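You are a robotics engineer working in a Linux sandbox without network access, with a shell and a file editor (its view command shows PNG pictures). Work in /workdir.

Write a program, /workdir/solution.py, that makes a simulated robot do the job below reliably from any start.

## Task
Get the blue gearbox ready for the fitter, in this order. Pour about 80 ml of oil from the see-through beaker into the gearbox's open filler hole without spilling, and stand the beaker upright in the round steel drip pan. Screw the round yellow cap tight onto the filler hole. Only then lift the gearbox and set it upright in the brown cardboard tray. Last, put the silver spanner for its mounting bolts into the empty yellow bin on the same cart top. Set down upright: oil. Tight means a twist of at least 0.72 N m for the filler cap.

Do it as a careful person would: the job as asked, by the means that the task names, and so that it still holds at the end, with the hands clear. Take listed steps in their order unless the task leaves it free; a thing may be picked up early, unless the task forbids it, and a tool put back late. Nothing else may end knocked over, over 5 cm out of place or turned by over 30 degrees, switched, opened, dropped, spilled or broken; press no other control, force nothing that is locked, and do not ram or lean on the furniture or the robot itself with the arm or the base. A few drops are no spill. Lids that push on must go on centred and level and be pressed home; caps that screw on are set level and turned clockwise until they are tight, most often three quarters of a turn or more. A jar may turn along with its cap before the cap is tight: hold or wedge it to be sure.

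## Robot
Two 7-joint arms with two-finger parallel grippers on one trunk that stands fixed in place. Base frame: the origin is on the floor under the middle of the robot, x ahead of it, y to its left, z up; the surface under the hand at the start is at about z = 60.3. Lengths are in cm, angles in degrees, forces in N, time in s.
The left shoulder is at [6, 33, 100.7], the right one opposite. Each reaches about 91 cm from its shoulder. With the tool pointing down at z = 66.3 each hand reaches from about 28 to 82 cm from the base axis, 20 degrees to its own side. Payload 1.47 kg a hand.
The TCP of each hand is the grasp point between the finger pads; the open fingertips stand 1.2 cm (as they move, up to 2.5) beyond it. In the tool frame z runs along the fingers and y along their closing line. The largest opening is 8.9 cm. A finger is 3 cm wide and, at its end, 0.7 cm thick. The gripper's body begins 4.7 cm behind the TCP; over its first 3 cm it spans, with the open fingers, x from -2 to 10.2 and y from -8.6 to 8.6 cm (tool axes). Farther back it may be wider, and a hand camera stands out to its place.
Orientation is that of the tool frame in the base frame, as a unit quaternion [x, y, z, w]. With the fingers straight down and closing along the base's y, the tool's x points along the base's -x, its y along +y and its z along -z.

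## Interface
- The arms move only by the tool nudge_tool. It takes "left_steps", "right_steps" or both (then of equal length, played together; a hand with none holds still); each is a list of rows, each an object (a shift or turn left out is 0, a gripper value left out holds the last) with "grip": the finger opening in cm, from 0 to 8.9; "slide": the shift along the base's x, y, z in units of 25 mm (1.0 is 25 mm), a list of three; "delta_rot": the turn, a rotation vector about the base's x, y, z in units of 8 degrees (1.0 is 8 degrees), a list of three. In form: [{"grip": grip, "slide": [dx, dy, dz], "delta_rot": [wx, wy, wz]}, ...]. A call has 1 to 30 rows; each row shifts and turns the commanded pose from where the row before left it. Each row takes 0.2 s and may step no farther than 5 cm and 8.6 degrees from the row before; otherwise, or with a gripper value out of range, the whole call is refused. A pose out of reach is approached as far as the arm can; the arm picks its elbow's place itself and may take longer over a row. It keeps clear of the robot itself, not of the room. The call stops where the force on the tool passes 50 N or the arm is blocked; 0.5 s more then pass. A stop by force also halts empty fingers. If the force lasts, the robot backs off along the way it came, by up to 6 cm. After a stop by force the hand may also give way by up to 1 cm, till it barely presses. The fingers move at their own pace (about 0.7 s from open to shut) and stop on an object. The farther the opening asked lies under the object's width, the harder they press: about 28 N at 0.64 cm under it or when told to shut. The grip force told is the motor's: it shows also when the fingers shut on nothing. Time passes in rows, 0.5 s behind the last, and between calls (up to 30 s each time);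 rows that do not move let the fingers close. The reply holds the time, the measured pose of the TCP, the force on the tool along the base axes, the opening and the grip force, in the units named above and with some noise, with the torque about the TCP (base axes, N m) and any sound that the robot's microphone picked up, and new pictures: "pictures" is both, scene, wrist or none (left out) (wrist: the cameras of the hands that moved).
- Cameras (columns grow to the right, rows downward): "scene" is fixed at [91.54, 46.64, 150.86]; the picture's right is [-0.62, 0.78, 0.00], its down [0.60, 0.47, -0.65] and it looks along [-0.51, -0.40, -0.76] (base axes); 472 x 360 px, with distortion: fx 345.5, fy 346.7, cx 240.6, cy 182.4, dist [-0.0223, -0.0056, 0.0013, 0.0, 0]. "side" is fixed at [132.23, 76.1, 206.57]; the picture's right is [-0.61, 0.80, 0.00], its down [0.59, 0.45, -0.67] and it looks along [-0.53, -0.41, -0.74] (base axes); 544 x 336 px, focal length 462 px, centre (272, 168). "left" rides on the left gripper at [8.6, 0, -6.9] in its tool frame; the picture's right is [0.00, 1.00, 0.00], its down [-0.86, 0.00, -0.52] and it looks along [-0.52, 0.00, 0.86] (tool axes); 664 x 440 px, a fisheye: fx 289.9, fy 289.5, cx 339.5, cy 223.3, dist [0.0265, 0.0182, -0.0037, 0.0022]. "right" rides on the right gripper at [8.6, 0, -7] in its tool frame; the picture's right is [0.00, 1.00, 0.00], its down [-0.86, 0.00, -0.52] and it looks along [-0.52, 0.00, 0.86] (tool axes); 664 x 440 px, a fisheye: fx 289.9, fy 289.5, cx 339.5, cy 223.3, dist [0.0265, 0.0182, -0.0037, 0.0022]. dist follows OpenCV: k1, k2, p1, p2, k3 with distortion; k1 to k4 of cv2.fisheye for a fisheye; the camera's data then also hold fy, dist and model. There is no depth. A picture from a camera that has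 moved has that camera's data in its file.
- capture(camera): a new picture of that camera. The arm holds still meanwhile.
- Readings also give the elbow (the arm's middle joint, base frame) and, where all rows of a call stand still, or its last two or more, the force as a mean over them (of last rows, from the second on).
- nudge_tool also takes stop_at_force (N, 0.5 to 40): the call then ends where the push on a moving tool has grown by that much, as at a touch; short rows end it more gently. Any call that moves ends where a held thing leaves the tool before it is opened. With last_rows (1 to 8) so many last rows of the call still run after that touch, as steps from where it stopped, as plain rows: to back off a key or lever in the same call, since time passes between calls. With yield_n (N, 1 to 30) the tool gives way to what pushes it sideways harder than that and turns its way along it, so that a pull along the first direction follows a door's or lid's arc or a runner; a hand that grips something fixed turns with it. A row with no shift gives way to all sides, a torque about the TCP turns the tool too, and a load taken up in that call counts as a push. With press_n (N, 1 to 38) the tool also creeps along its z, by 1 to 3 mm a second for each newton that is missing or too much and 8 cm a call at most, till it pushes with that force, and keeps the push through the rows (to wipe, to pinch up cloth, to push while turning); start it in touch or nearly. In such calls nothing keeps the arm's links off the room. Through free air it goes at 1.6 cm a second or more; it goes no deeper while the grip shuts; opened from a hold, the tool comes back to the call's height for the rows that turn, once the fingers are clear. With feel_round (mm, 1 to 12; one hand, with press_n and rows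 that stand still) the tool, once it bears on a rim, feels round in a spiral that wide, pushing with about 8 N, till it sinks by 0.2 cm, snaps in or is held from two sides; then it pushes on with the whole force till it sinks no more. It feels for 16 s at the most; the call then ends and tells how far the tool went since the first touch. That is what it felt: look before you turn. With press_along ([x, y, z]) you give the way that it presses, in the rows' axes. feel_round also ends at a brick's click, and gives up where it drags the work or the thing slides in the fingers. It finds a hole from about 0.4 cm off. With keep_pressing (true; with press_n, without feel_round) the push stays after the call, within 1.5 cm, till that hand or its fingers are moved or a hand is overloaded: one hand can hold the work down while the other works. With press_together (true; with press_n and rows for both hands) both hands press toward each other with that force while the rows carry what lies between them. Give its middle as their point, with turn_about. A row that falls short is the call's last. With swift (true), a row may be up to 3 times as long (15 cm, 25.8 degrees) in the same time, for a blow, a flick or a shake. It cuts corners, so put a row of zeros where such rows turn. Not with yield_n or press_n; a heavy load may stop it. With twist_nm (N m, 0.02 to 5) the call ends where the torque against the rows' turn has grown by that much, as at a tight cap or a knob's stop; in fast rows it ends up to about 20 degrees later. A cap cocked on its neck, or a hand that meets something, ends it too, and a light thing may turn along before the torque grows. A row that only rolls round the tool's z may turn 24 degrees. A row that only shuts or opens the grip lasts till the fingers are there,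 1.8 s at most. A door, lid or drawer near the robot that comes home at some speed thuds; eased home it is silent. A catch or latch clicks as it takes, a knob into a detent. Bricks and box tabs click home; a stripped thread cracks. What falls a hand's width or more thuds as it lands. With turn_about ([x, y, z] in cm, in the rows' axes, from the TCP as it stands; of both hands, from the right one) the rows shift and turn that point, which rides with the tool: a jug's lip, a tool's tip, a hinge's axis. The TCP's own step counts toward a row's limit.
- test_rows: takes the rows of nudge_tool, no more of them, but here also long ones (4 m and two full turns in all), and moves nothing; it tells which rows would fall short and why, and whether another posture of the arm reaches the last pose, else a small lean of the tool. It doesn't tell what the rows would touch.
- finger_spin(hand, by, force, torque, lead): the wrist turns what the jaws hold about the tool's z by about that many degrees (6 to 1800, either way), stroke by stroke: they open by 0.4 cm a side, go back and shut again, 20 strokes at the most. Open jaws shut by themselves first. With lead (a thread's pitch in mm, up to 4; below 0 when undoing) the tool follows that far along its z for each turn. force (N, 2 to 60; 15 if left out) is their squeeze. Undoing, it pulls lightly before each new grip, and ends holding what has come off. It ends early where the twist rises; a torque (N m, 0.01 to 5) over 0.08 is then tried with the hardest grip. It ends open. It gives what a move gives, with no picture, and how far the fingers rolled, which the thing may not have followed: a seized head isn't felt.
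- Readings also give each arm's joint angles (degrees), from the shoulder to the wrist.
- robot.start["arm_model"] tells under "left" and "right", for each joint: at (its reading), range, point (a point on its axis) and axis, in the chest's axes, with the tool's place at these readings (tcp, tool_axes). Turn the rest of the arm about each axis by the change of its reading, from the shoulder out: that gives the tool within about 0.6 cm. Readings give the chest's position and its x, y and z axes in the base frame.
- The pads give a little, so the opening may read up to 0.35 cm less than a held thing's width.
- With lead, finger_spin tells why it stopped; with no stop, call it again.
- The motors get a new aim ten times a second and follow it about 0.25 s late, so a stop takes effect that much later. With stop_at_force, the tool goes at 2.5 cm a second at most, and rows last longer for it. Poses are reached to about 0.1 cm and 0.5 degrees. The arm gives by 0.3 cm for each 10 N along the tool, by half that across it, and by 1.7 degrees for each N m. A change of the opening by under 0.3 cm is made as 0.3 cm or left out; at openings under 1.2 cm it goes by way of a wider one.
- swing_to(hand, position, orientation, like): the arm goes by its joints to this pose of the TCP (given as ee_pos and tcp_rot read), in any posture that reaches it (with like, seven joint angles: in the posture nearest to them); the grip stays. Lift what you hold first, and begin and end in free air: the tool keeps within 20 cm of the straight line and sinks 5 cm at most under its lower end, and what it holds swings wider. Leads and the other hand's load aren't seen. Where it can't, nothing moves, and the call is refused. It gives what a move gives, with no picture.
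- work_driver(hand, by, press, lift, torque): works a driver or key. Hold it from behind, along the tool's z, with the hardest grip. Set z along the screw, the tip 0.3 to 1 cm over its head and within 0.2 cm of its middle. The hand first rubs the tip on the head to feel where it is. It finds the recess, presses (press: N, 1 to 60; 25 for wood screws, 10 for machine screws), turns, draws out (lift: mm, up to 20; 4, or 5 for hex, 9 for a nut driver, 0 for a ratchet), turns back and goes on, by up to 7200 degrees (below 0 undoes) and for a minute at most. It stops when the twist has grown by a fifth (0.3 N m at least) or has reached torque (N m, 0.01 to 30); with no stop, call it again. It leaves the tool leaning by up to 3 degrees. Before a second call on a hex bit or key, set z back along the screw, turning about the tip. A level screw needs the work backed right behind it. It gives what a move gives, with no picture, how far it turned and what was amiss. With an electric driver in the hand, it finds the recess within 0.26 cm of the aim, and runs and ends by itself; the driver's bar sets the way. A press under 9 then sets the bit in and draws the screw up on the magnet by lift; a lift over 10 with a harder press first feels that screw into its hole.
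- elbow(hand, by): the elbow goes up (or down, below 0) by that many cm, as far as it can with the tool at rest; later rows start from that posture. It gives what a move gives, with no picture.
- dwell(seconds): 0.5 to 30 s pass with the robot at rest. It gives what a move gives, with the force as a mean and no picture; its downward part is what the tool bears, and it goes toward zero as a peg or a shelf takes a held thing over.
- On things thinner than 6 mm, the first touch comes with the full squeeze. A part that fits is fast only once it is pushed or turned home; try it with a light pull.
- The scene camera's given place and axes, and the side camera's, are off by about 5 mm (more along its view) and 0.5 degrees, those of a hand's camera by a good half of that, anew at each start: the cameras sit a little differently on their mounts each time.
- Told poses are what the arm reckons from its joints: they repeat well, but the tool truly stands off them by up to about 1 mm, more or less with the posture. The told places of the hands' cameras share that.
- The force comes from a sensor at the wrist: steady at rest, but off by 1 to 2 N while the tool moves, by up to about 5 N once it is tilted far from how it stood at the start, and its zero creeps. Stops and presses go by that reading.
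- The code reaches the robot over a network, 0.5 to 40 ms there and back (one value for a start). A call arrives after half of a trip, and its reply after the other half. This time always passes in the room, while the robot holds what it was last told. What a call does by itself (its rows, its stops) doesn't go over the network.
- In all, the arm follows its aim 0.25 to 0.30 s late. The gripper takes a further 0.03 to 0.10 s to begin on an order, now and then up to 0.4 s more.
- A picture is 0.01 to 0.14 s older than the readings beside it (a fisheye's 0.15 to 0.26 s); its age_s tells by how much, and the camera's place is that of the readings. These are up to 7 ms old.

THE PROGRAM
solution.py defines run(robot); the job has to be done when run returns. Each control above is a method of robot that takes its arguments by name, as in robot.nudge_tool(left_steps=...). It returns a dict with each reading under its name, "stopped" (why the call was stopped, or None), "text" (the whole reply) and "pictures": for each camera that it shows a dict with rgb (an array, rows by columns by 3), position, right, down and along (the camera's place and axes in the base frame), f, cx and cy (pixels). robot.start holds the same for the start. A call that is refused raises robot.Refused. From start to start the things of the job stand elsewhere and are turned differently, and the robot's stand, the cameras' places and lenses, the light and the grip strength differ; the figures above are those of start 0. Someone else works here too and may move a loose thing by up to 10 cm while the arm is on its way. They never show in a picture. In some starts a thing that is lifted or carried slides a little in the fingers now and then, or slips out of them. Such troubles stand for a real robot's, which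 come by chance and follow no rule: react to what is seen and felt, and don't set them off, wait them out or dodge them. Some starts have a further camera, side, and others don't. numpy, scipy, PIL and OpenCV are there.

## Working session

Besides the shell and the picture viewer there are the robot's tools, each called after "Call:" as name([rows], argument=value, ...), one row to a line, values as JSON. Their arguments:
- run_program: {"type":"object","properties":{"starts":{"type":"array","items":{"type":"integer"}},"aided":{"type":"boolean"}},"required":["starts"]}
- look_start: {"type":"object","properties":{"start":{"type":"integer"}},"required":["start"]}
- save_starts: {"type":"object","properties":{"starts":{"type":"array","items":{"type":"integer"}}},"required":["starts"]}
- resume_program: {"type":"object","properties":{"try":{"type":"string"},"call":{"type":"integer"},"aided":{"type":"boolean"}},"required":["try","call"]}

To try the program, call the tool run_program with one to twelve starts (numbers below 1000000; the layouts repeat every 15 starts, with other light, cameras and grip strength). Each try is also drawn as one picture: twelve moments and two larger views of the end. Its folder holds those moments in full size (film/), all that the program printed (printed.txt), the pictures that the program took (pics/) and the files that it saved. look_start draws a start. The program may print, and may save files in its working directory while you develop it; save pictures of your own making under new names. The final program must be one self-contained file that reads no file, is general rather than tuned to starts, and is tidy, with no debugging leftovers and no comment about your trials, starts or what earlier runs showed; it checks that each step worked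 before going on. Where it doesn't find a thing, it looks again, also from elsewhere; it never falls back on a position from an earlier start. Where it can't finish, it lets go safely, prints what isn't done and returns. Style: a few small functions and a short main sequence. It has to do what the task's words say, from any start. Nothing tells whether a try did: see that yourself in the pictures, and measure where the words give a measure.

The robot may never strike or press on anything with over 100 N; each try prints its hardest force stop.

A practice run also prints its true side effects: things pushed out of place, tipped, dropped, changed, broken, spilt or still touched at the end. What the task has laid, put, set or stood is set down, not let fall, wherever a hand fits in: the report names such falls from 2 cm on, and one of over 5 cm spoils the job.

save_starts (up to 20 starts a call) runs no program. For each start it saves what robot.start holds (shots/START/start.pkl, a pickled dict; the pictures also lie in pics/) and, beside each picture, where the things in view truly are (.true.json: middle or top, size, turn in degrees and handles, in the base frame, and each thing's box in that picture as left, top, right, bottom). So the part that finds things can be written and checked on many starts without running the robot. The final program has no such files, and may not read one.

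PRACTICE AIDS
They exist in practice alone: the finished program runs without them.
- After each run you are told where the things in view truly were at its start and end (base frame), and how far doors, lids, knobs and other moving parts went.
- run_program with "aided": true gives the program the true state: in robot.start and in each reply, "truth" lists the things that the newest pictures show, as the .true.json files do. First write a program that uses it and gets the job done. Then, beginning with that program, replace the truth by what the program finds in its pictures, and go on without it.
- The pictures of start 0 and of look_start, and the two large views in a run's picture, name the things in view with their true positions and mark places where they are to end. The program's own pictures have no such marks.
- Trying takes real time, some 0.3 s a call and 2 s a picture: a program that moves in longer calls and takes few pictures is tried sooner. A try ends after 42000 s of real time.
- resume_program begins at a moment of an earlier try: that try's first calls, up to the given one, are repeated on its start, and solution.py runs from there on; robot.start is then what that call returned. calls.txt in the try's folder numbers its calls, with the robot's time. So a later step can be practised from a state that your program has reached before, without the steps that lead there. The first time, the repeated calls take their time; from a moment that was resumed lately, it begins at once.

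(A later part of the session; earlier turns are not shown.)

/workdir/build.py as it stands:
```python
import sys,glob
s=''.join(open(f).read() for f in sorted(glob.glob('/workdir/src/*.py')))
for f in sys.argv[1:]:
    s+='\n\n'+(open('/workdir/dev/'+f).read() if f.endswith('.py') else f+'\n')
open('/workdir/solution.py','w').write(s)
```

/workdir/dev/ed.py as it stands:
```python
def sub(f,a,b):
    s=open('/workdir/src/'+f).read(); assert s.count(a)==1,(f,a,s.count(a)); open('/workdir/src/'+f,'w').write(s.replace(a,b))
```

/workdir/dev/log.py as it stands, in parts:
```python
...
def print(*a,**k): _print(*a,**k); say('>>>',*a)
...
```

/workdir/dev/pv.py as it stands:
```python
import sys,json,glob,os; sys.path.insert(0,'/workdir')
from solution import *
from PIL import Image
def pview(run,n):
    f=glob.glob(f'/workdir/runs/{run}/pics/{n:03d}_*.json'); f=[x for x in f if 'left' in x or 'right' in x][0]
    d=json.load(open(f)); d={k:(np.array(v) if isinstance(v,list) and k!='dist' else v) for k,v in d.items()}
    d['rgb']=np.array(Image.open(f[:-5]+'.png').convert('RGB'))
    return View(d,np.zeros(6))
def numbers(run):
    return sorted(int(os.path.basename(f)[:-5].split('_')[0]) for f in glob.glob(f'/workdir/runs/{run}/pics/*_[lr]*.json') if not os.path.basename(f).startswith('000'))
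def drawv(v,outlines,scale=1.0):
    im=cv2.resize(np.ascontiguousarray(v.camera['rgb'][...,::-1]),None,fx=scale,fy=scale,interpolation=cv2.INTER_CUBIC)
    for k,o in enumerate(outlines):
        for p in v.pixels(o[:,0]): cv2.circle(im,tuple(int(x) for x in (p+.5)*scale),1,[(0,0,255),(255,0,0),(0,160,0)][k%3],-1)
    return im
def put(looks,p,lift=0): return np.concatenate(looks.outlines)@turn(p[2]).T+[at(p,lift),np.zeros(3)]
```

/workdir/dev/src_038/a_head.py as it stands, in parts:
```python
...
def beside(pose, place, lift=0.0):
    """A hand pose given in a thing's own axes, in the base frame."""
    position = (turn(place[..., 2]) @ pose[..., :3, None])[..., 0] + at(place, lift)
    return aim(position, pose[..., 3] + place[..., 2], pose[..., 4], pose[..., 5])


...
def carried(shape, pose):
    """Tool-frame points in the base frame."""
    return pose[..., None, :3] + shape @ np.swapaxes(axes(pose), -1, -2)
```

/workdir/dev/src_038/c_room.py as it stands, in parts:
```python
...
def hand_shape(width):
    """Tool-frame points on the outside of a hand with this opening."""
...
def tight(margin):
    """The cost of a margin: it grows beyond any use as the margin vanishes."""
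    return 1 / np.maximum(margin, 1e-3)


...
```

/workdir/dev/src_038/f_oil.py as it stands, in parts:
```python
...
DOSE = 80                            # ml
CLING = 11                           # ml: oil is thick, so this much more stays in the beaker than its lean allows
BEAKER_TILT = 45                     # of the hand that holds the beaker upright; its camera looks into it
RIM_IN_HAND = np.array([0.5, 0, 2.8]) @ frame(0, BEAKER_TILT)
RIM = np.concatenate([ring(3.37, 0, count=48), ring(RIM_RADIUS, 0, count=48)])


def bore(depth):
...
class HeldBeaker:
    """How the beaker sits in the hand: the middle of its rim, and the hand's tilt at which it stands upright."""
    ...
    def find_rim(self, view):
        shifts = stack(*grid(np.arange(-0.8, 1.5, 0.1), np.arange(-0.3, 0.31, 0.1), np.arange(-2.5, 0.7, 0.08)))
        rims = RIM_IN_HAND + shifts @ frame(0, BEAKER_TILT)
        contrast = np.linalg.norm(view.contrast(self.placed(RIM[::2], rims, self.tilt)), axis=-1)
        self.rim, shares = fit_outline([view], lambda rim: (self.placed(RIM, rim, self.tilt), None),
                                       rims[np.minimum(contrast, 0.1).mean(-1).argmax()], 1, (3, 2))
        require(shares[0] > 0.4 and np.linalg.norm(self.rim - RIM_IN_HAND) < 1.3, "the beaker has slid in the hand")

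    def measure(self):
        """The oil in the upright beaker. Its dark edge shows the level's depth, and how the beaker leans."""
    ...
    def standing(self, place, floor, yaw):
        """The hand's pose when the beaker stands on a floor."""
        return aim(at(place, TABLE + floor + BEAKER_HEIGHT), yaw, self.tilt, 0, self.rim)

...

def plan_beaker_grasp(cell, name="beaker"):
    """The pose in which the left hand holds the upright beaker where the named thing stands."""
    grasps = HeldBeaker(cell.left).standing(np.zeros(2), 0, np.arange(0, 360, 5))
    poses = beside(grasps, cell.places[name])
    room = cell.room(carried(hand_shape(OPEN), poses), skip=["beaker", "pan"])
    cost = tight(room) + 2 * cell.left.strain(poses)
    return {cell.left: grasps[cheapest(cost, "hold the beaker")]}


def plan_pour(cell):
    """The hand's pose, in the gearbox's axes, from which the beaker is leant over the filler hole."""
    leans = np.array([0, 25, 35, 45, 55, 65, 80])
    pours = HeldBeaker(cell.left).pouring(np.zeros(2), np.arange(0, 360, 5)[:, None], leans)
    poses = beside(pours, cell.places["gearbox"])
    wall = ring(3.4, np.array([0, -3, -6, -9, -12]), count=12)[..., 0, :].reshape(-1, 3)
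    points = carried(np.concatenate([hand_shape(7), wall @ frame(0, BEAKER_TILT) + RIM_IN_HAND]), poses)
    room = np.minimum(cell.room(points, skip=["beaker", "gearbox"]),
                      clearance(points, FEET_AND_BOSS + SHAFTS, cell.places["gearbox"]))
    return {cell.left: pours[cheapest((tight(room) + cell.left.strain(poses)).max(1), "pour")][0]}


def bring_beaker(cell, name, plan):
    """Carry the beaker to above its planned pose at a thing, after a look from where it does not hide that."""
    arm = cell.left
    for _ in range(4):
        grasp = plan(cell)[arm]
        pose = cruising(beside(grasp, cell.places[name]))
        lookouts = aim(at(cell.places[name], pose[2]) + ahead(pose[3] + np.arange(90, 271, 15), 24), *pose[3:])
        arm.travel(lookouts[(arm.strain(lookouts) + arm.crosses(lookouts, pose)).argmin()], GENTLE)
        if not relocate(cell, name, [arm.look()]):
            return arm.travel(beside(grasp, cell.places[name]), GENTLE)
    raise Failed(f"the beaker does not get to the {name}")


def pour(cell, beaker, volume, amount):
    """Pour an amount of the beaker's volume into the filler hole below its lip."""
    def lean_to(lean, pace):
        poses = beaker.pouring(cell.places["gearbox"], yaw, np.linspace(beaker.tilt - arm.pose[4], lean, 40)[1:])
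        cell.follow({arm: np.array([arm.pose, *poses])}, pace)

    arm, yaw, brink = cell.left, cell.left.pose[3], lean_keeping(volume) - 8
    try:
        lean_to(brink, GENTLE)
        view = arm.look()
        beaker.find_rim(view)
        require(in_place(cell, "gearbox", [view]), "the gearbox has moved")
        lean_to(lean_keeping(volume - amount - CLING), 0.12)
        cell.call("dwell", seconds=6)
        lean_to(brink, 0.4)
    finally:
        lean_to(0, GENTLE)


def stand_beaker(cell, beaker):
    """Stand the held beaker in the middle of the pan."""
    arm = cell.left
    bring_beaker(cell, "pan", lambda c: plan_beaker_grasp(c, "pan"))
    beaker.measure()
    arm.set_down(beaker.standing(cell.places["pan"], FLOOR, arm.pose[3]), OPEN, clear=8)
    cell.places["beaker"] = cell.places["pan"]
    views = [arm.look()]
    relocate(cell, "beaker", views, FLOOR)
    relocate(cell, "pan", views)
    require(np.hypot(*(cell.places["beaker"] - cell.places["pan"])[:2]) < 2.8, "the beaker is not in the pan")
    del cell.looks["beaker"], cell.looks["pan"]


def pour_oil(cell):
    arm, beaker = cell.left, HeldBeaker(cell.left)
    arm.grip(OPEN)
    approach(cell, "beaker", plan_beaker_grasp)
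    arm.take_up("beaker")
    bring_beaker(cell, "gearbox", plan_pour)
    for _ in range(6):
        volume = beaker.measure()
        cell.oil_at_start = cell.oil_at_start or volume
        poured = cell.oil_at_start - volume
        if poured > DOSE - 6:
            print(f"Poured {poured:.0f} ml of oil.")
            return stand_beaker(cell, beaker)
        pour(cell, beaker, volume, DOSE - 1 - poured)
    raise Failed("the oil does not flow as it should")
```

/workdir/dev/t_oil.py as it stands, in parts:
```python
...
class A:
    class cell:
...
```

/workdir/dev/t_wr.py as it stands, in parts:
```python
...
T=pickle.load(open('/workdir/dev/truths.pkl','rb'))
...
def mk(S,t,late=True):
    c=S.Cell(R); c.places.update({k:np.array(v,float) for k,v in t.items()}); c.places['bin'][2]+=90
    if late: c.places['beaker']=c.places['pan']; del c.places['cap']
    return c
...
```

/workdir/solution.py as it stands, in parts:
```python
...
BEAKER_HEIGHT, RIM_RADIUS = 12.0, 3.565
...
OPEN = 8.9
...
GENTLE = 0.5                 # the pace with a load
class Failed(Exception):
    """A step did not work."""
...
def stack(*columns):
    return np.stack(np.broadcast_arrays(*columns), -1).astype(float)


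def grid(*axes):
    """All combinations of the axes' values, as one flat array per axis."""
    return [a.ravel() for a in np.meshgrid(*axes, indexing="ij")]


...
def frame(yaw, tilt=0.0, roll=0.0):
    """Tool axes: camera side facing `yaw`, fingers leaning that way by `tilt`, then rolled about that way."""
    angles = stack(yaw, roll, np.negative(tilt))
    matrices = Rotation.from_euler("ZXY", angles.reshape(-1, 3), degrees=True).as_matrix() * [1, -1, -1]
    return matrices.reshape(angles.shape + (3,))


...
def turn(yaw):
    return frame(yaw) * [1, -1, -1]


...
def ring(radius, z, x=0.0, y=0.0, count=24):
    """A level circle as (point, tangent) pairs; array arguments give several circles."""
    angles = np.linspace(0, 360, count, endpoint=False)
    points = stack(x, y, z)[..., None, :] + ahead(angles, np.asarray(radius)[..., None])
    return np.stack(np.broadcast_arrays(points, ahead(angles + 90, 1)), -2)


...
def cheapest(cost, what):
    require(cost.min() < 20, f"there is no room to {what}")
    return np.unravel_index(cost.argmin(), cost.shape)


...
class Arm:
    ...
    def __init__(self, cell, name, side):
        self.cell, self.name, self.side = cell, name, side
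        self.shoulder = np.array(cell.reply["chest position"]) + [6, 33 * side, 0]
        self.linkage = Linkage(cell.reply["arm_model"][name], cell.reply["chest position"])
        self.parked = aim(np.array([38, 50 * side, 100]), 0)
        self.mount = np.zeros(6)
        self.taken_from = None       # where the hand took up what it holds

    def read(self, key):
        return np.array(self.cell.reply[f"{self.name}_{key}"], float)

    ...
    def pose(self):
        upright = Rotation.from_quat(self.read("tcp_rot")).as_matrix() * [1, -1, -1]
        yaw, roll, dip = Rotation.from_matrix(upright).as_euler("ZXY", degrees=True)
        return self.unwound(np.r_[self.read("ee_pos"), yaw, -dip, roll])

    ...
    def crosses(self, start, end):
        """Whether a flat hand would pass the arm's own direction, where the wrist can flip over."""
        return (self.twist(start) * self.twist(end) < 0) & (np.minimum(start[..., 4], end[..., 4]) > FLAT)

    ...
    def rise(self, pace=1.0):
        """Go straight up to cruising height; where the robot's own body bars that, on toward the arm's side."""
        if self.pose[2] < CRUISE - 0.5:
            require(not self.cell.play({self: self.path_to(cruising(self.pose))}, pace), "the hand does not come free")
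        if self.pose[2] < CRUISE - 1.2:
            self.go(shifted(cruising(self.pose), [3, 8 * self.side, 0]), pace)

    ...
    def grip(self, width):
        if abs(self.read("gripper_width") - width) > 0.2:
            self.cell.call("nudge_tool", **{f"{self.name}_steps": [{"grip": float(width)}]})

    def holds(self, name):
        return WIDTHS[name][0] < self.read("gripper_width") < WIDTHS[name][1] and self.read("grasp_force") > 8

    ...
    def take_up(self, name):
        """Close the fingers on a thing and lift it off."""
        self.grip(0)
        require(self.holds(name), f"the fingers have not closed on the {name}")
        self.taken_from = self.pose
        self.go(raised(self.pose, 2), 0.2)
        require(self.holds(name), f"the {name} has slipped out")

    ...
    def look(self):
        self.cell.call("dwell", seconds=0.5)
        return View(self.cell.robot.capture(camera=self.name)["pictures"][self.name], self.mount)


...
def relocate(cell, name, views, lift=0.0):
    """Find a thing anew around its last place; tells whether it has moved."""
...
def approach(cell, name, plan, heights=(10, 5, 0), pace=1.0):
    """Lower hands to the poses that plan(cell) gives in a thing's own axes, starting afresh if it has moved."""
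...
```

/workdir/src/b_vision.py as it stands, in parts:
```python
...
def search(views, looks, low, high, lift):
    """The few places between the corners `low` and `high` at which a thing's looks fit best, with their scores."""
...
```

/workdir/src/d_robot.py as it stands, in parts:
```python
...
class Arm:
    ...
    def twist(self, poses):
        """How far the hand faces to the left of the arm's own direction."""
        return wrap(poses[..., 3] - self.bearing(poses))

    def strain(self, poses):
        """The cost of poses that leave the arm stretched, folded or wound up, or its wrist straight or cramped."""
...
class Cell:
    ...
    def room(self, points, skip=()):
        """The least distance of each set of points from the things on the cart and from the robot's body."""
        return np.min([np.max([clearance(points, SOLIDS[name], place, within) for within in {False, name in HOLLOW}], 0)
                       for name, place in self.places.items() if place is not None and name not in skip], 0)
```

Call:
resume_program(try="038_start73", call=109, aided=true)

```text
start 73: the program ran to its end; ended at 204 s after 3 calls; force stops 0; side effects: oil cup was dropped, not set down; picture: runs/041_start73/film.png
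truly, at the start (base frame, cm): oil beaker middle [53.9, 14.4, 66.3], turned 3.0 degrees; worm gearbox middle [35.4, -7.2, 66.2], turned -112.0 degrees; wash beaker top [32.0, 20.8, 60.7], turned -166.0 degrees; kit tray top [76.7, 6.5, 60.7], turned 0.0 degrees; spanner middle [46.1, 37.0, 60.7], turned 144.0 degrees; parts bin middle [70.4, 34.7, 66.8], turned -90.0 degrees; cleaning pan middle [32.0, 20.8, 63.3], turned -166.0 degrees; filler cap middle [55.0, -16.3, 61.1], turned -90.0 degrees
truly, at the end (base frame, cm): oil beaker middle [54.9, 18.0, 66.3], turned 4.0 degrees; worm gearbox middle [35.4, -7.2, 66.2], turned -112.0 degrees; wash beaker top [32.0, 20.8, 60.7], turned -166.0 degrees; kit tray top [76.7, 6.5, 60.7], turned 0.0 degrees; spanner middle [46.1, 37.0, 60.7], turned 144.0 degrees; parts bin middle [70.4, 34.7, 66.8], turned -90.0 degrees
truly, parts that move: tool cart first drawer slides from 0 (shut) to 460 (open) mm: 0 at the start, 0 to 0 on the way, 0 at the end; tool cart second drawer slides from 0 (shut) to 460 (open) mm: 0 at the start, 0 to 0 on the way, 0 at the end
clock: 202.7 | left_ee_pos: [59.09, 18.73, 102.55] | left_tcp_rot: [0.917, -0.12, 0.378, 0.05] | left_force: [-0.5, -0.4, 0.3] | left_torque: [0.05, -0.03, 0.06] | left_gripper_width: 0.0 | left_grasp_force: 14.2 | left_joint angles: [11.4, -8.6, 3.9, 138.0, 2.1, 5.8, -1.4] | left_elbow: [6.71, 32.52, 130.5] | left joints allow a turn about the tool's z of: [230.0, -230.0]
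```

```bash
cd /workdir && python3 build.py && for f in runs/027_start*/log.txt; do echo -n "$(echo $f | cut -c15-16): "; grep -h "^#.*pour_oil\|MEASURE" $f | python3 -c "
import sys,re
o=[]
for l in sys.stdin:
    m=re.search(r' w([\d.]+) g([\d.]+)',l)
    x='<%s>'%l.split('[')[1].split(']')[0].split()[2] if 'MEASURE' in l else (m.group(1) if m and float(m.group(1))<8 else None)
    if x and (not o or o[-1]!=x): o.append(x)
print(' '.join(o))"; done; cat > dev/t_bk.py <<'E'
from t_wr import *
np.set_printoptions(precision=1,suppress=True)
for n,t in T.items():
    c=mk(N,t,False); a=c.left
    g=N.beside(N.plan_beaker_grasp(c)[a],c.places['beaker']); c1=N.LAST
    p=N.beside(N.plan_pour(c)[a],c.places['gearbox']); c2=N.LAST
    q=N.beside(N.plan_beaker_grasp(c,'pan')[a],c.places['pan']); c3=N.LAST
    grasps=N.HeldBeaker(a).standing(np.zeros(2),0,np.arange(0,360,5)); poses=N.beside(grasps,c.places['beaker'])
    cost=N.tight(c.room(N.carried(N.hand_shape(N.OPEN),poses),skip=['beaker','pan']))+2*a.strain(poses)
    same=a.twist(poses)*a.twist(p)>0; k=np.where(same,cost,1e9).argmin()
    print(n,f'grasp tw {a.twist(g):.0f} c{c1:.1f} | pour tw {a.twist(p):.0f} c{c2:.1f} | pan tw {a.twist(q):.0f} c{c3:.1f} || same side tw {a.twist(poses[k]):.0f} c{cost[k]:.1f}')
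E
cd dev && OMP_NUM_THREADS=1 python3 t_bk.py
```

```text
30: 6.91 <2.79> 6.91 <2.81> 6.91 <2.78> 6.91 <2.77> 6.91
31: 6.99 6.92 <2.56> 6.92 6.8 <2.58> 6.8 <2.56> 6.8 <2.52> 6.8
32: 6.73 <2.85> 6.73 <2.86> 6.73 <2.82> 6.73
33: 6.87 6.76 <2.52> 6.76 <2.5> 6.76 <2.04> 6.76
34: 6.79 <2.79> 6.79 <2.82> 6.79 <2.8> 6.79
35: 6.91 <2.84> 6.91 <2.87> 6.91 6.77 <2.76> 6.77
36: 6.79 <2.79> 6.79 <2.82> 6.79 6.76 <2.77> 6.76 <2.83> 6.76 <2.78> 6.76
37: 6.95 <2.83> 6.95 <2.8> 6.95 <2.82> 6.95 <2.79> 6.95
38: 6.92 <2.75> 6.92 6.76 <2.64> 6.76 <2.65> 6.76 <1.98> 6.76 <2.01> 6.76 <1.81> 6.76
39: 7.04 <2.71> 7.04 <2.69> 7.04 <2.72> 7.04
40: 7.0 7.03 6.86 6.73 6.77 <2.34> 6.77 <2.3> 6.77 <2.35> 6.77 6.73
41: 6.92 <2.9> 6.92 6.88 <2.9> 6.88 <2.89> 6.88
0 grasp tw -91 c2.2 | pour tw -44 c1.2 | pan tw -115 c2.2 || same side tw -91 c2.2
1 grasp tw -73 c1.8 | pour tw -76 c0.9 | pan tw -101 c1.7 || same side tw -73 c1.8
2 grasp tw -59 c1.9 | pour tw -44 c1.1 | pan tw -110 c1.7 || same side tw -59 c1.9
3 grasp tw 70 c2.3 | pour tw -87 c1.2 | pan tw -93 c1.6 || same side tw -61 c1002.0
4 grasp tw 93 c2.0 | pour tw -97 c1.8 | pan tw -116 c1.9 || same side tw -53 c2.0
5 grasp tw 59 c2.0 | pour tw 74 c1.2 | pan tw -109 c1.8 || same side tw 59 c2.0
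6 grasp tw -47 c2.1 | pour tw -86 c0.9 | pan tw -93 c1.6 || same side tw -47 c2.1
7 grasp tw 59 c4.5 | pour tw -63 c1.0 | pan tw -109 c1.7 || same side tw -42 c1002.4
8 grasp tw 78 c2.1 | pour tw -58 c2.0 | pan tw -102 c1.7 || same side tw -58 c1001.9
9 grasp tw 73 c2.0 | pour tw -79 c0.9 | pan tw -102 c1.7 || same side tw -93 c2.2
10 grasp tw -83 c1.6 | pour tw -27 c1.5 | pan tw -107 c1.7 || same side tw -83 c1.6
11 grasp tw -70 c1.6 | pour tw 33 c1.5 | pan tw -100 c1.8 || same side tw 56 c1.9
12 grasp tw 55 c2.1 | pour tw -93 c1.5 | pan tw -88 c1.6 || same side tw -45 c3.4
13 grasp tw 95 c1.9 | pour tw -58 c1.0 | pan tw -97 c1.8 || same side tw -61 c2.3
14 grasp tw -73 c2.0 | pour tw -46 c1.0 | pan tw -98 c1.8 || same side tw -73 c2.0
```

```bash
cd /workdir && python3 - <<'E'
import sys
sys.path.insert(0,'dev')
from ed import sub
sub('f_oil.py','CLING = 11 ','CLING = 14 ')
sub('f_oil.py','''RIM = np.concatenate([ring(3.37, 0, count=48), ring(RIM_RADIUS, 0, count=48)])
''','''RIM = np.concatenate([ring(3.37, 0, count=48), ring(RIM_RADIUS, 0, count=48)])
BEAKER_IN_HAND = ring(3.4, np.arange(-12, 1, 3), count=12)[..., 0, :].reshape(-1, 3) @ frame(0, BEAKER_TILT) + RIM_IN_HAND
''')
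sub('f_oil.py','''def plan_beaker_grasp(cell, name="beaker"):
''','''def beaker_strain(arm, poses):
    """The cost of poses with the beaker: it is best kept on one side of the arm, to spare it a wide turn."""
    return arm.strain(poses) + (arm.twist(poses) > 0)


def plan_beaker_grasp(cell, name="beaker"):
''')
sub('f_oil.py','cost = tight(room) + 2 * cell.left.strain(poses)','cost = tight(room) + 2 * beaker_strain(cell.left, poses)')
sub('f_oil.py','''    wall = ring(3.4, np.array([0, -3, -6, -9, -12]), count=12)[..., 0, :].reshape(-1, 3)
    points = carried(np.concatenate([hand_shape(7), wall @ frame(0, BEAKER_TILT) + RIM_IN_HAND]), poses)
''','''    points = carried(np.concatenate([hand_shape(7), BEAKER_IN_HAND]), poses)
''')
sub('f_oil.py','''    return {cell.left: pours[cheapest((tight(room) + cell.left.strain(poses)).max(1), "pour")][0]}


def bring_beaker(cell, name, plan):
''','''    return {cell.left: pours[cheapest((tight(room) + beaker_strain(cell.left, poses)).max(1), "pour")][0]}


def nearest_stand(cell, beaker):
    """The pose, near the hand's own, in which it can stand the beaker on a free spot among the other things."""
    arm, places = cell.left, np.array([cell.places[name][:2] for name in ("beaker", "pan", "gearbox", "tray")])
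    x, y, swivel = grid(*np.linspace(places.min(0), places.max(0), 16).T, np.arange(-90, 91, 30))
    poses = np.array([arm.taken_from, *beaker.standing(stack(x, y), 0, arm.pose[3] + swivel)])
    room = cell.room(carried(np.concatenate([hand_shape(OPEN), BEAKER_IN_HAND]), poses), skip=["beaker"])
    way = np.linalg.norm(poses[:, :2] - arm.pose[:2], axis=1) + abs(arm.twist(poses) - arm.twist(arm.pose)) / 5
    return poses[(6 * tight(room) + 2 * arm.strain(poses) + 5 * arm.crosses(arm.pose, poses) + way / 3).argmin()]


def bring_beaker(cell, beaker, name, plan):
''')
sub('f_oil.py','''        if not relocate(cell, name, [arm.look()]):
            return arm.travel''','''        view = arm.look()
        beaker.find_rim(view)
        if not relocate(cell, name, [view]):
            return arm.travel''')
sub('f_oil.py','bring_beaker(cell, "pan", lambda','bring_beaker(cell, beaker, "pan", lambda')
s=open('src/f_oil.py').read(); i=s.index('def pour_oil(cell):')
s=s[:i]+'''def pour_dose(cell, beaker):
    """Pour until the beaker's level has sunk by the dose."""
    bring_beaker(cell, beaker, "gearbox", plan_pour)
    for _ in range(6):
        volume = beaker.measure()
        cell.oil_at_start = cell.oil_at_start or volume
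        poured = cell.oil_at_start - volume
        if poured > DOSE - 6:
            return print(f"Poured {poured:.0f} ml of oil.")
        pour(cell, beaker, volume, DOSE - 1 - poured)
    raise Failed("the oil does not flow as it should")


def pour_oil(cell):
    arm, beaker = cell.left, HeldBeaker(cell.left)
    arm.grip(OPEN)
    approach(cell, "beaker", plan_beaker_grasp)
    arm.take_up("beaker")
    try:
        arm.rise(GENTLE)
        beaker.find_rim(arm.look())
        pour_dose(cell, beaker)
        stand_beaker(cell, beaker)
    finally:
        if arm.holds("beaker"):
            arm.taken_from = nearest_stand(cell, HeldBeaker(arm))
'''
open('src/f_oil.py','w').write(s)
E
sed -i 's/taken_from/put_back/g' src/*.py; grep -n "put_back" src/*.py; python3 build.py
cat > dev/t_rim.py <<'E'
from pv import *
import solution as S, time
np.set_printoptions(precision=2,suppress=True)
CAM=np.array([[0,1,0],[-.857,0,-.515],[-.515,0,.857]])
class A: pass
def pose_of(v):
    c=v.camera; R=np.array([c['right'],c['down'],c['along']]).T@CAM
    yaw,roll,dip=Rotation.from_matrix(R*[1,-1,-1]).as_euler('ZXY',degrees=True)
    return np.r_[c['position']-R@[8.6,0,-6.9],yaw,-dip,roll]
_f=S.fit_outline
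def fo(*a,**k):
    global SH; o=_f(*a,**k); SH=o[1][0]; return o
S.fit_outline=fo
for r in [os.path.basename(d) for p in ('035','038') for d in sorted(glob.glob(f'/workdir/runs/{p}_start*'))]:
    out=[]; seen=0
    for n in numbers(r):
        if n<60 or n>230 or not os.path.exists(f'/workdir/runs/{r}/pics/{n:03d}_left.png'): continue
        v=pview(r,n); a=A(); a.pose=p=pose_of(v)
        if abs(p[4]-45)<1.5 and abs(p[2]-86.3)<.5:
            b=HeldBeaker(a); ok='+'
            try: b.find_rim(v)
            except Failed: ok='X'
            out.append(f'{n}{ok}{SH:.2f}/{np.linalg.norm(b.rim-RIM_IN_HAND):.1f}')
    print(r[-2:],' '.join(out),flush=True)
E
cd dev && OMP_NUM_THREADS=1 timeout 500 python3 t_rim.py
```

```text
src/d_robot.py:66:        self.put_back = None       # where the hand took up what it holds
src/d_robot.py:162:        self.put_back = self.pose
src/d_robot.py:173:        self.put_back = None
src/d_robot.py:180:        if self.put_back is not None and any(map(self.holds, WIDTHS)):
src/d_robot.py:181:            self.travel(self.put_back, GENTLE)
src/d_robot.py:182:            self.set_down(self.put_back, opening, clear=8, slack=8)
src/d_robot.py:183:        self.put_back = None
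src/f_oil.py:109:    poses = np.array([arm.put_back, *beaker.standing(stack(x, y), 0, arm.pose[3] + swivel)])
src/f_oil.py:188:            arm.put_back = nearest_stand(cell, HeldBeaker(arm))
src/g_cap.py:43:    arm.put_back = None
60 78X0.21/0.3 96+0.68/0.2 101+0.70/0.2 132+0.66/0.2 137+0.72/0.1 146X0.39/1.0
61 77X0.31/0.7 95+0.84/0.3 100+0.84/0.3 119+0.86/0.3 124+0.89/0.3 133X0.32/0.8
62 78X0.32/0.4 97+0.77/0.5 101+0.81/0.5 120+0.76/0.5 125+0.85/0.5
63 76X0.50/1.6 100+0.69/0.2 105+0.90/0.8 123+0.87/0.8 128+0.92/0.8
64 75X0.31/1.2 94+0.79/0.6 99+0.84/0.6 154+0.70/0.7 159+0.76/0.7
65 76X0.20/1.0 95+0.84/0.4 100+0.83/0.4 122+0.88/0.4 126+0.84/0.4 135X0.34/1.8 225+0.42/0.8
66 76X0.23/2.4 98+0.55/0.7 103+0.61/0.7 121+0.58/0.7 126+0.53/0.7 135X0.30/1.2
67 77X0.34/2.5 113X0.29/2.5 134+0.77/0.2 139+0.76/0.2 157+0.85/0.6 162+0.89/0.6 171X0.29/2.5
68 76X0.14/1.0 98+0.77/0.4 103+0.77/0.4 122+0.80/0.4 126+0.86/0.4 136X0.22/2.6
69 77X0.37/0.8 99+0.70/0.7 104+0.69/0.7 122+0.50/0.6 127+0.77/0.7 136+0.46/0.8
70 78X0.17/1.4 97+0.77/0.5 102+0.76/0.5 121+0.80/0.5 126+0.81/0.5 135X0.24/1.4
71 77X0.35/0.8 96+0.63/1.2 101X0.96/1.4 120+0.66/1.2 125X0.98/1.4 134X0.38/2.5
72 77X0.12/1.4 99+0.75/0.4 104+0.63/0.4 135+0.73/0.4 140+0.81/0.4 149X0.13/1.1
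73 77X0.19/0.2 115X0.24/1.2 138X0.30/2.0 142X0.35/1.6
74 77X0.32/0.7 95+0.71/0.5 100+0.81/0.5 119+0.77/0.5 124+0.82/0.5 133+0.45/0.7
75 78X0.22/1.4 97+0.74/0.4 102+0.77/0.4 132+0.69/0.4 137+0.82/0.4 146X0.29/1.7
76 77X0.26/1.0 95+0.79/0.1 100+0.79/0.1 119+0.79/0.1 124+0.83/0.1 133X0.29/2.5
77 76X0.29/1.0 95+0.73/0.8 100+0.72/0.8 119+0.69/0.8 124+0.81/0.8 133X0.38/1.0
78 76X0.41/1.5 100+0.76/0.9 105+0.72/0.9 123+0.79/0.9 128+0.84/0.9 137X0.45/1.5 228X0.39/2.2
79 88X0.19/0.7 111+0.61/0.1 116+0.72/0.3 153X0.21/1.0 174+0.73/0.4 179+0.74/0.4 208+0.78/0.4 212+0.84/0.4 221X0.35/0.5
80 76+0.42/1.0 95+0.84/0.2 100+0.80/0.2 122+0.81/0.2 126+0.83/0.3 136X0.39/0.9 226X0.41/1.5
81 77X0.22/0.6 96+0.69/0.3 101+0.87/0.5 120+0.88/0.5 125+0.88/0.5 134X0.30/0.6
82 77X0.33/2.5 99+0.78/0.5 104+0.76/0.5 135+0.78/0.5 140+0.82/0.5 149X0.25/2.6
83 77X0.21/0.6 101+0.61/0.4 106+0.54/0.4 149+0.59/0.5 153+0.60/0.5
```

```bash
cd /workdir; ls src dev; wc -l src/*; cat src/f_oil.py
```

```text
dev:
base.py
base2.py
c1.py
cam.py
capviews.pkl
carry.pkl
data.py
e1.py
e2.py
e3.py
e4.py
e5.py
e6.py
e7.py
ed.py
fix0.npy
geo.py
ik.py
lg.sh
lib.py
log.py
m1.py
m2.py
m3.py
m4.py
mounts.pkl
oilviews.pkl
old_sol.py
p1.py
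p2.py
probe.py
pv.py
rs.py
show.py
show2.py
solution_035.py
solution_038.py
src_021
src_028
src_035
src_038
src_squeeze
t62.py
t67.py
t_bad.py
t_bk.py
t_cal.py
t_cal2.py
t_cap.py
t_cap2.py
t_carry.py
t_delta.py
t_dim.py
t_drag.py
t_drag2.py
t_edge.py
t_err.py
t_err2.py
t_fit.py
t_goal.py
t_ik.py
t_lean.py
t_lvl.py
t_oil.py
t_oil2.py
t_oil3.py
t_plan.py
t_rim.py
t_share.py
t_sp.py
t_sq.py
t_survey.py
t_swivel.py
t_tau.py
t_top.py
t_w.py
t_wr.py
t_wr2.py
t_wr3.py
truths.pkl
x1.py
x2.py
x3.py
x4.py
x5.py
x6.py
x6b.py
x7.py

src:
a_head.py
b_vision.py
c_room.py
d_robot.py
e_look.py
f_oil.py
g_cap.py
h_carry.py
i_spanner.py
j_main.py
  120 src/a_head.py
  221 src/b_vision.py
   56 src/c_room.py
  237 src/d_robot.py
  105 src/e_look.py
  188 src/f_oil.py
  115 src/g_cap.py
  217 src/h_carry.py
  117 src/i_spanner.py
   39 src/j_main.py
 1415 total


# ---------------------------------------------------------------- the oil

DOSE = 80                            # ml
CLING = 14                           # ml: oil is thick, so this much more stays in the beaker than its lean allows
BEAKER_TILT = 45                     # of the hand that holds the beaker upright; its camera looks into it
RIM_IN_HAND = np.array([0.5, 0, 2.8]) @ frame(0, BEAKER_TILT)
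RIM = np.concatenate([ring(3.37, 0, count=48), ring(RIM_RADIUS, 0, count=48)])
BEAKER_IN_HAND = ring(3.4, np.arange(-12, 1, 3), count=12)[..., 0, :].reshape(-1, 3) @ frame(0, BEAKER_TILT) + RIM_IN_HAND


def bore(depth):
    """The beaker's inner radius at a depth below its rim."""
    return 3.4 - depth / 30


def volume_below(depth, lean=0.0):
    """What the beaker holds below a level that meets its lower wall at this depth, when it leans."""
    depths = np.linspace(depth, BEAKER_HEIGHT - 0.3, 200)
    chord = np.clip((bore(0) - (depths - depth) / np.tan(np.radians(lean) + 1e-9)) / bore(depths), -1, 1)
    return np.mean(bore(depths) ** 2 * (np.arccos(chord) - chord * np.sqrt(1 - chord ** 2))) * np.ptp(depths)


def lean_keeping(volume):
    """The lean at which the beaker keeps just this volume."""
    return brentq(lambda lean: volume_below(0, lean) - max(volume, 1), 0, 89.9)


class HeldBeaker:
    """How the beaker sits in the hand: the middle of its rim, and the hand's tilt at which it stands upright."""

    def __init__(self, arm):
        self.arm, self.rim, self.tilt = arm, RIM_IN_HAND, BEAKER_TILT

    def placed(self, outline, rim, tilt):
        """An outline, given from the middle of the rim, in the base frame."""
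        hand = axes(self.arm.pose)
        middle = self.arm.pose[:3] + rim @ hand.T
        return outline @ frame(0, tilt) @ hand.T + np.stack([middle, 0 * middle], -2)[..., None, :, :]

    def find_rim(self, view):
        shifts = stack(*grid(np.arange(-0.8, 1.5, 0.1), np.arange(-0.3, 0.31, 0.1), np.arange(-2.5, 0.7, 0.08)))
        rims = RIM_IN_HAND + shifts @ frame(0, BEAKER_TILT)
        contrast = np.linalg.norm(view.contrast(self.placed(RIM[::2], rims, self.tilt)), axis=-1)
        self.rim, shares = fit_outline([view], lambda rim: (self.placed(RIM, rim, self.tilt), None),
                                       rims[np.minimum(contrast, 0.1).mean(-1).argmax()], 1, (3, 2))
        require(shares[0] > 0.4 and np.linalg.norm(self.rim - RIM_IN_HAND) < 1.3, "the beaker has slid in the hand")

    def measure(self):
        """The oil in the upright beaker. Its dark edge shows the level's depth, and how the beaker leans."""
        def level(x, y, depth):
            return self.placed(ring(bore(depth), -depth, x, y, count=48), self.rim, self.arm.pose[4])

        self.arm.cell.call("dwell", seconds=2)
        view = self.arm.look()
        guesses = np.array(grid(np.arange(-1.5, 1.51, 0.1), np.arange(-0.3, 0.31, 0.1), np.arange(2, 11.5, 0.1)))
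        for _ in range(2):
            self.find_rim(view)
            darker = np.sqrt(np.maximum(view.contrast(level(*guesses))[..., 0], 0)).mean(-1)
            (x, _, depth), shares = fit_outline([view], lambda values: (level(*values), None),
                                                guesses[:, darker.argmax()], 1, (2, 2))
            require(shares[0] > 0.7, "the oil's level does not show")
            self.tilt = self.arm.pose[4] - np.degrees(x / depth)
        return volume_below(depth)

    def standing(self, place, floor, yaw):
        """The hand's pose when the beaker stands on a floor."""
        return aim(at(place, TABLE + floor + BEAKER_HEIGHT), yaw, self.tilt, 0, self.rim)

    def pouring(self, hole, yaw, lean):
        """Hand poses that keep the beaker's lip over the filler hole, as low as the housing allows."""
        slope = np.tan(np.radians(np.maximum(lean, 0.1)))
        height = np.minimum(0.6 + np.maximum(2.7 / slope, BODY_RADIUS / slope - 3.4),
                            1.5 + (BEAKER_HEIGHT + 0.5) * np.cos(np.radians(lean)))
        lip = self.rim + RIM_RADIUS * frame(0, self.tilt)[0]
        return aim(at(hole, NECK_TOP + height) - ahead(yaw, 0.3), yaw, self.tilt - lean, 0, lip)


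def beaker_strain(arm, poses):
    """The cost of poses with the beaker: it is best kept on one side of the arm, to spare it a wide turn."""
    return arm.strain(poses) + (arm.twist(poses) > 0)


def plan_beaker_grasp(cell, name="beaker"):
    """The pose in which the left hand holds the upright beaker where the named thing stands."""
    grasps = HeldBeaker(cell.left).standing(np.zeros(2), 0, np.arange(0, 360, 5))
    poses = beside(grasps, cell.places[name])
    room = cell.room(carried(hand_shape(OPEN), poses), skip=["beaker", "pan"])
    cost = tight(room) + 2 * beaker_strain(cell.left, poses)
    return {cell.left: grasps[cheapest(cost, "hold the beaker")]}


def plan_pour(cell):
    """The hand's pose, in the gearbox's axes, from which the beaker is leant over the filler hole."""
    leans = np.array([0, 25, 35, 45, 55, 65, 80])
    pours = HeldBeaker(cell.left).pouring(np.zeros(2), np.arange(0, 360, 5)[:, None], leans)
    poses = beside(pours, cell.places["gearbox"])
    points = carried(np.concatenate([hand_shape(7), BEAKER_IN_HAND]), poses)
    room = np.minimum(cell.room(points, skip=["beaker", "gearbox"]),
                      clearance(points, FEET_AND_BOSS + SHAFTS, cell.places["gearbox"]))
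    return {cell.left: pours[cheapest((tight(room) + beaker_strain(cell.left, poses)).max(1), "pour")][0]}


def nearest_stand(cell, beaker):
    """The pose, near the hand's own, in which it can stand the beaker on a free spot among the other things."""
    arm, places = cell.left, np.array([cell.places[name][:2] for name in ("beaker", "pan", "gearbox", "tray")])
    x, y, swivel = grid(*np.linspace(places.min(0), places.max(0), 16).T, np.arange(-90, 91, 30))
    poses = np.array([arm.put_back, *beaker.standing(stack(x, y), 0, arm.pose[3] + swivel)])
    room = cell.room(carried(np.concatenate([hand_shape(OPEN), BEAKER_IN_HAND]), poses), skip=["beaker"])
    way = np.linalg.norm(poses[:, :2] - arm.pose[:2], axis=1) + abs(arm.twist(poses) - arm.twist(arm.pose)) / 5
    return poses[(6 * tight(room) + 2 * arm.strain(poses) + 5 * arm.crosses(arm.pose, poses) + way / 3).argmin()]


def bring_beaker(cell, beaker, name, plan):
    """Carry the beaker to above its planned pose at a thing, after a look from where it does not hide that."""
    arm = cell.left
    for _ in range(4):
        grasp = plan(cell)[arm]
        pose = cruising(beside(grasp, cell.places[name]))
        lookouts = aim(at(cell.places[name], pose[2]) + ahead(pose[3] + np.arange(90, 271, 15), 24), *pose[3:])
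        arm.travel(lookouts[(arm.strain(lookouts) + arm.crosses(lookouts, pose)).argmin()], GENTLE)
        view = arm.look()
        beaker.find_rim(view)
        if not relocate(cell, name, [view]):
            return arm.travel(beside(grasp, cell.places[name]), GENTLE)
    raise Failed(f"the beaker does not get to the {name}")


def pour(cell, beaker, volume, amount):
    """Pour an amount of the beaker's volume into the filler hole below its lip."""
    def lean_to(lean, pace):
        poses = beaker.pouring(cell.places["gearbox"], yaw, np.linspace(beaker.tilt - arm.pose[4], lean, 40)[1:])
        cell.follow({arm: np.array([arm.pose, *poses])}, pace)

    arm, yaw, brink = cell.left, cell.left.pose[3], lean_keeping(volume) - 8
    try:
        lean_to(brink, GENTLE)
        view = arm.look()
        beaker.find_rim(view)
        require(in_place(cell, "gearbox", [view]), "the gearbox has moved")
        lean_to(lean_keeping(volume - amount - CLING), 0.12)
        cell.call("dwell", seconds=6)
        lean_to(brink, 0.4)
    finally:
        lean_to(0, GENTLE)


def stand_beaker(cell, beaker):
    """Stand the held beaker in the middle of the pan."""
    arm = cell.left
    bring_beaker(cell, beaker, "pan", lambda c: plan_beaker_grasp(c, "pan"))
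    beaker.measure()
    arm.set_down(beaker.standing(cell.places["pan"], FLOOR, arm.pose[3]), OPEN, clear=8)
    cell.places["beaker"] = cell.places["pan"]
    views = [arm.look()]
    relocate(cell, "beaker", views, FLOOR)
    relocate(cell, "pan", views)
    require(np.hypot(*(cell.places["beaker"] - cell.places["pan"])[:2]) < 2.8, "the beaker is not in the pan")
    del cell.looks["beaker"], cell.looks["pan"]


def pour_dose(cell, beaker):
    """Pour until the beaker's level has sunk by the dose."""
    bring_beaker(cell, beaker, "gearbox", plan_pour)
    for _ in range(6):
        volume = beaker.measure()
        cell.oil_at_start = cell.oil_at_start or volume
        poured = cell.oil_at_start - volume
        if poured > DOSE - 6:
            return print(f"Poured {poured:.0f} ml of oil.")
        pour(cell, beaker, volume, DOSE - 1 - poured)
    raise Failed("the oil does not flow as it should")


def pour_oil(cell):
    arm, beaker = cell.left, HeldBeaker(cell.left)
    arm.grip(OPEN)
    approach(cell, "beaker", plan_beaker_grasp)
    arm.take_up("beaker")
    try:
        arm.rise(GENTLE)
        beaker.find_rim(arm.look())
        pour_dose(cell, beaker)
        stand_beaker(cell, beaker)
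    finally:
        if arm.holds("beaker"):
            arm.put_back = nearest_stand(cell, HeldBeaker(arm))
```

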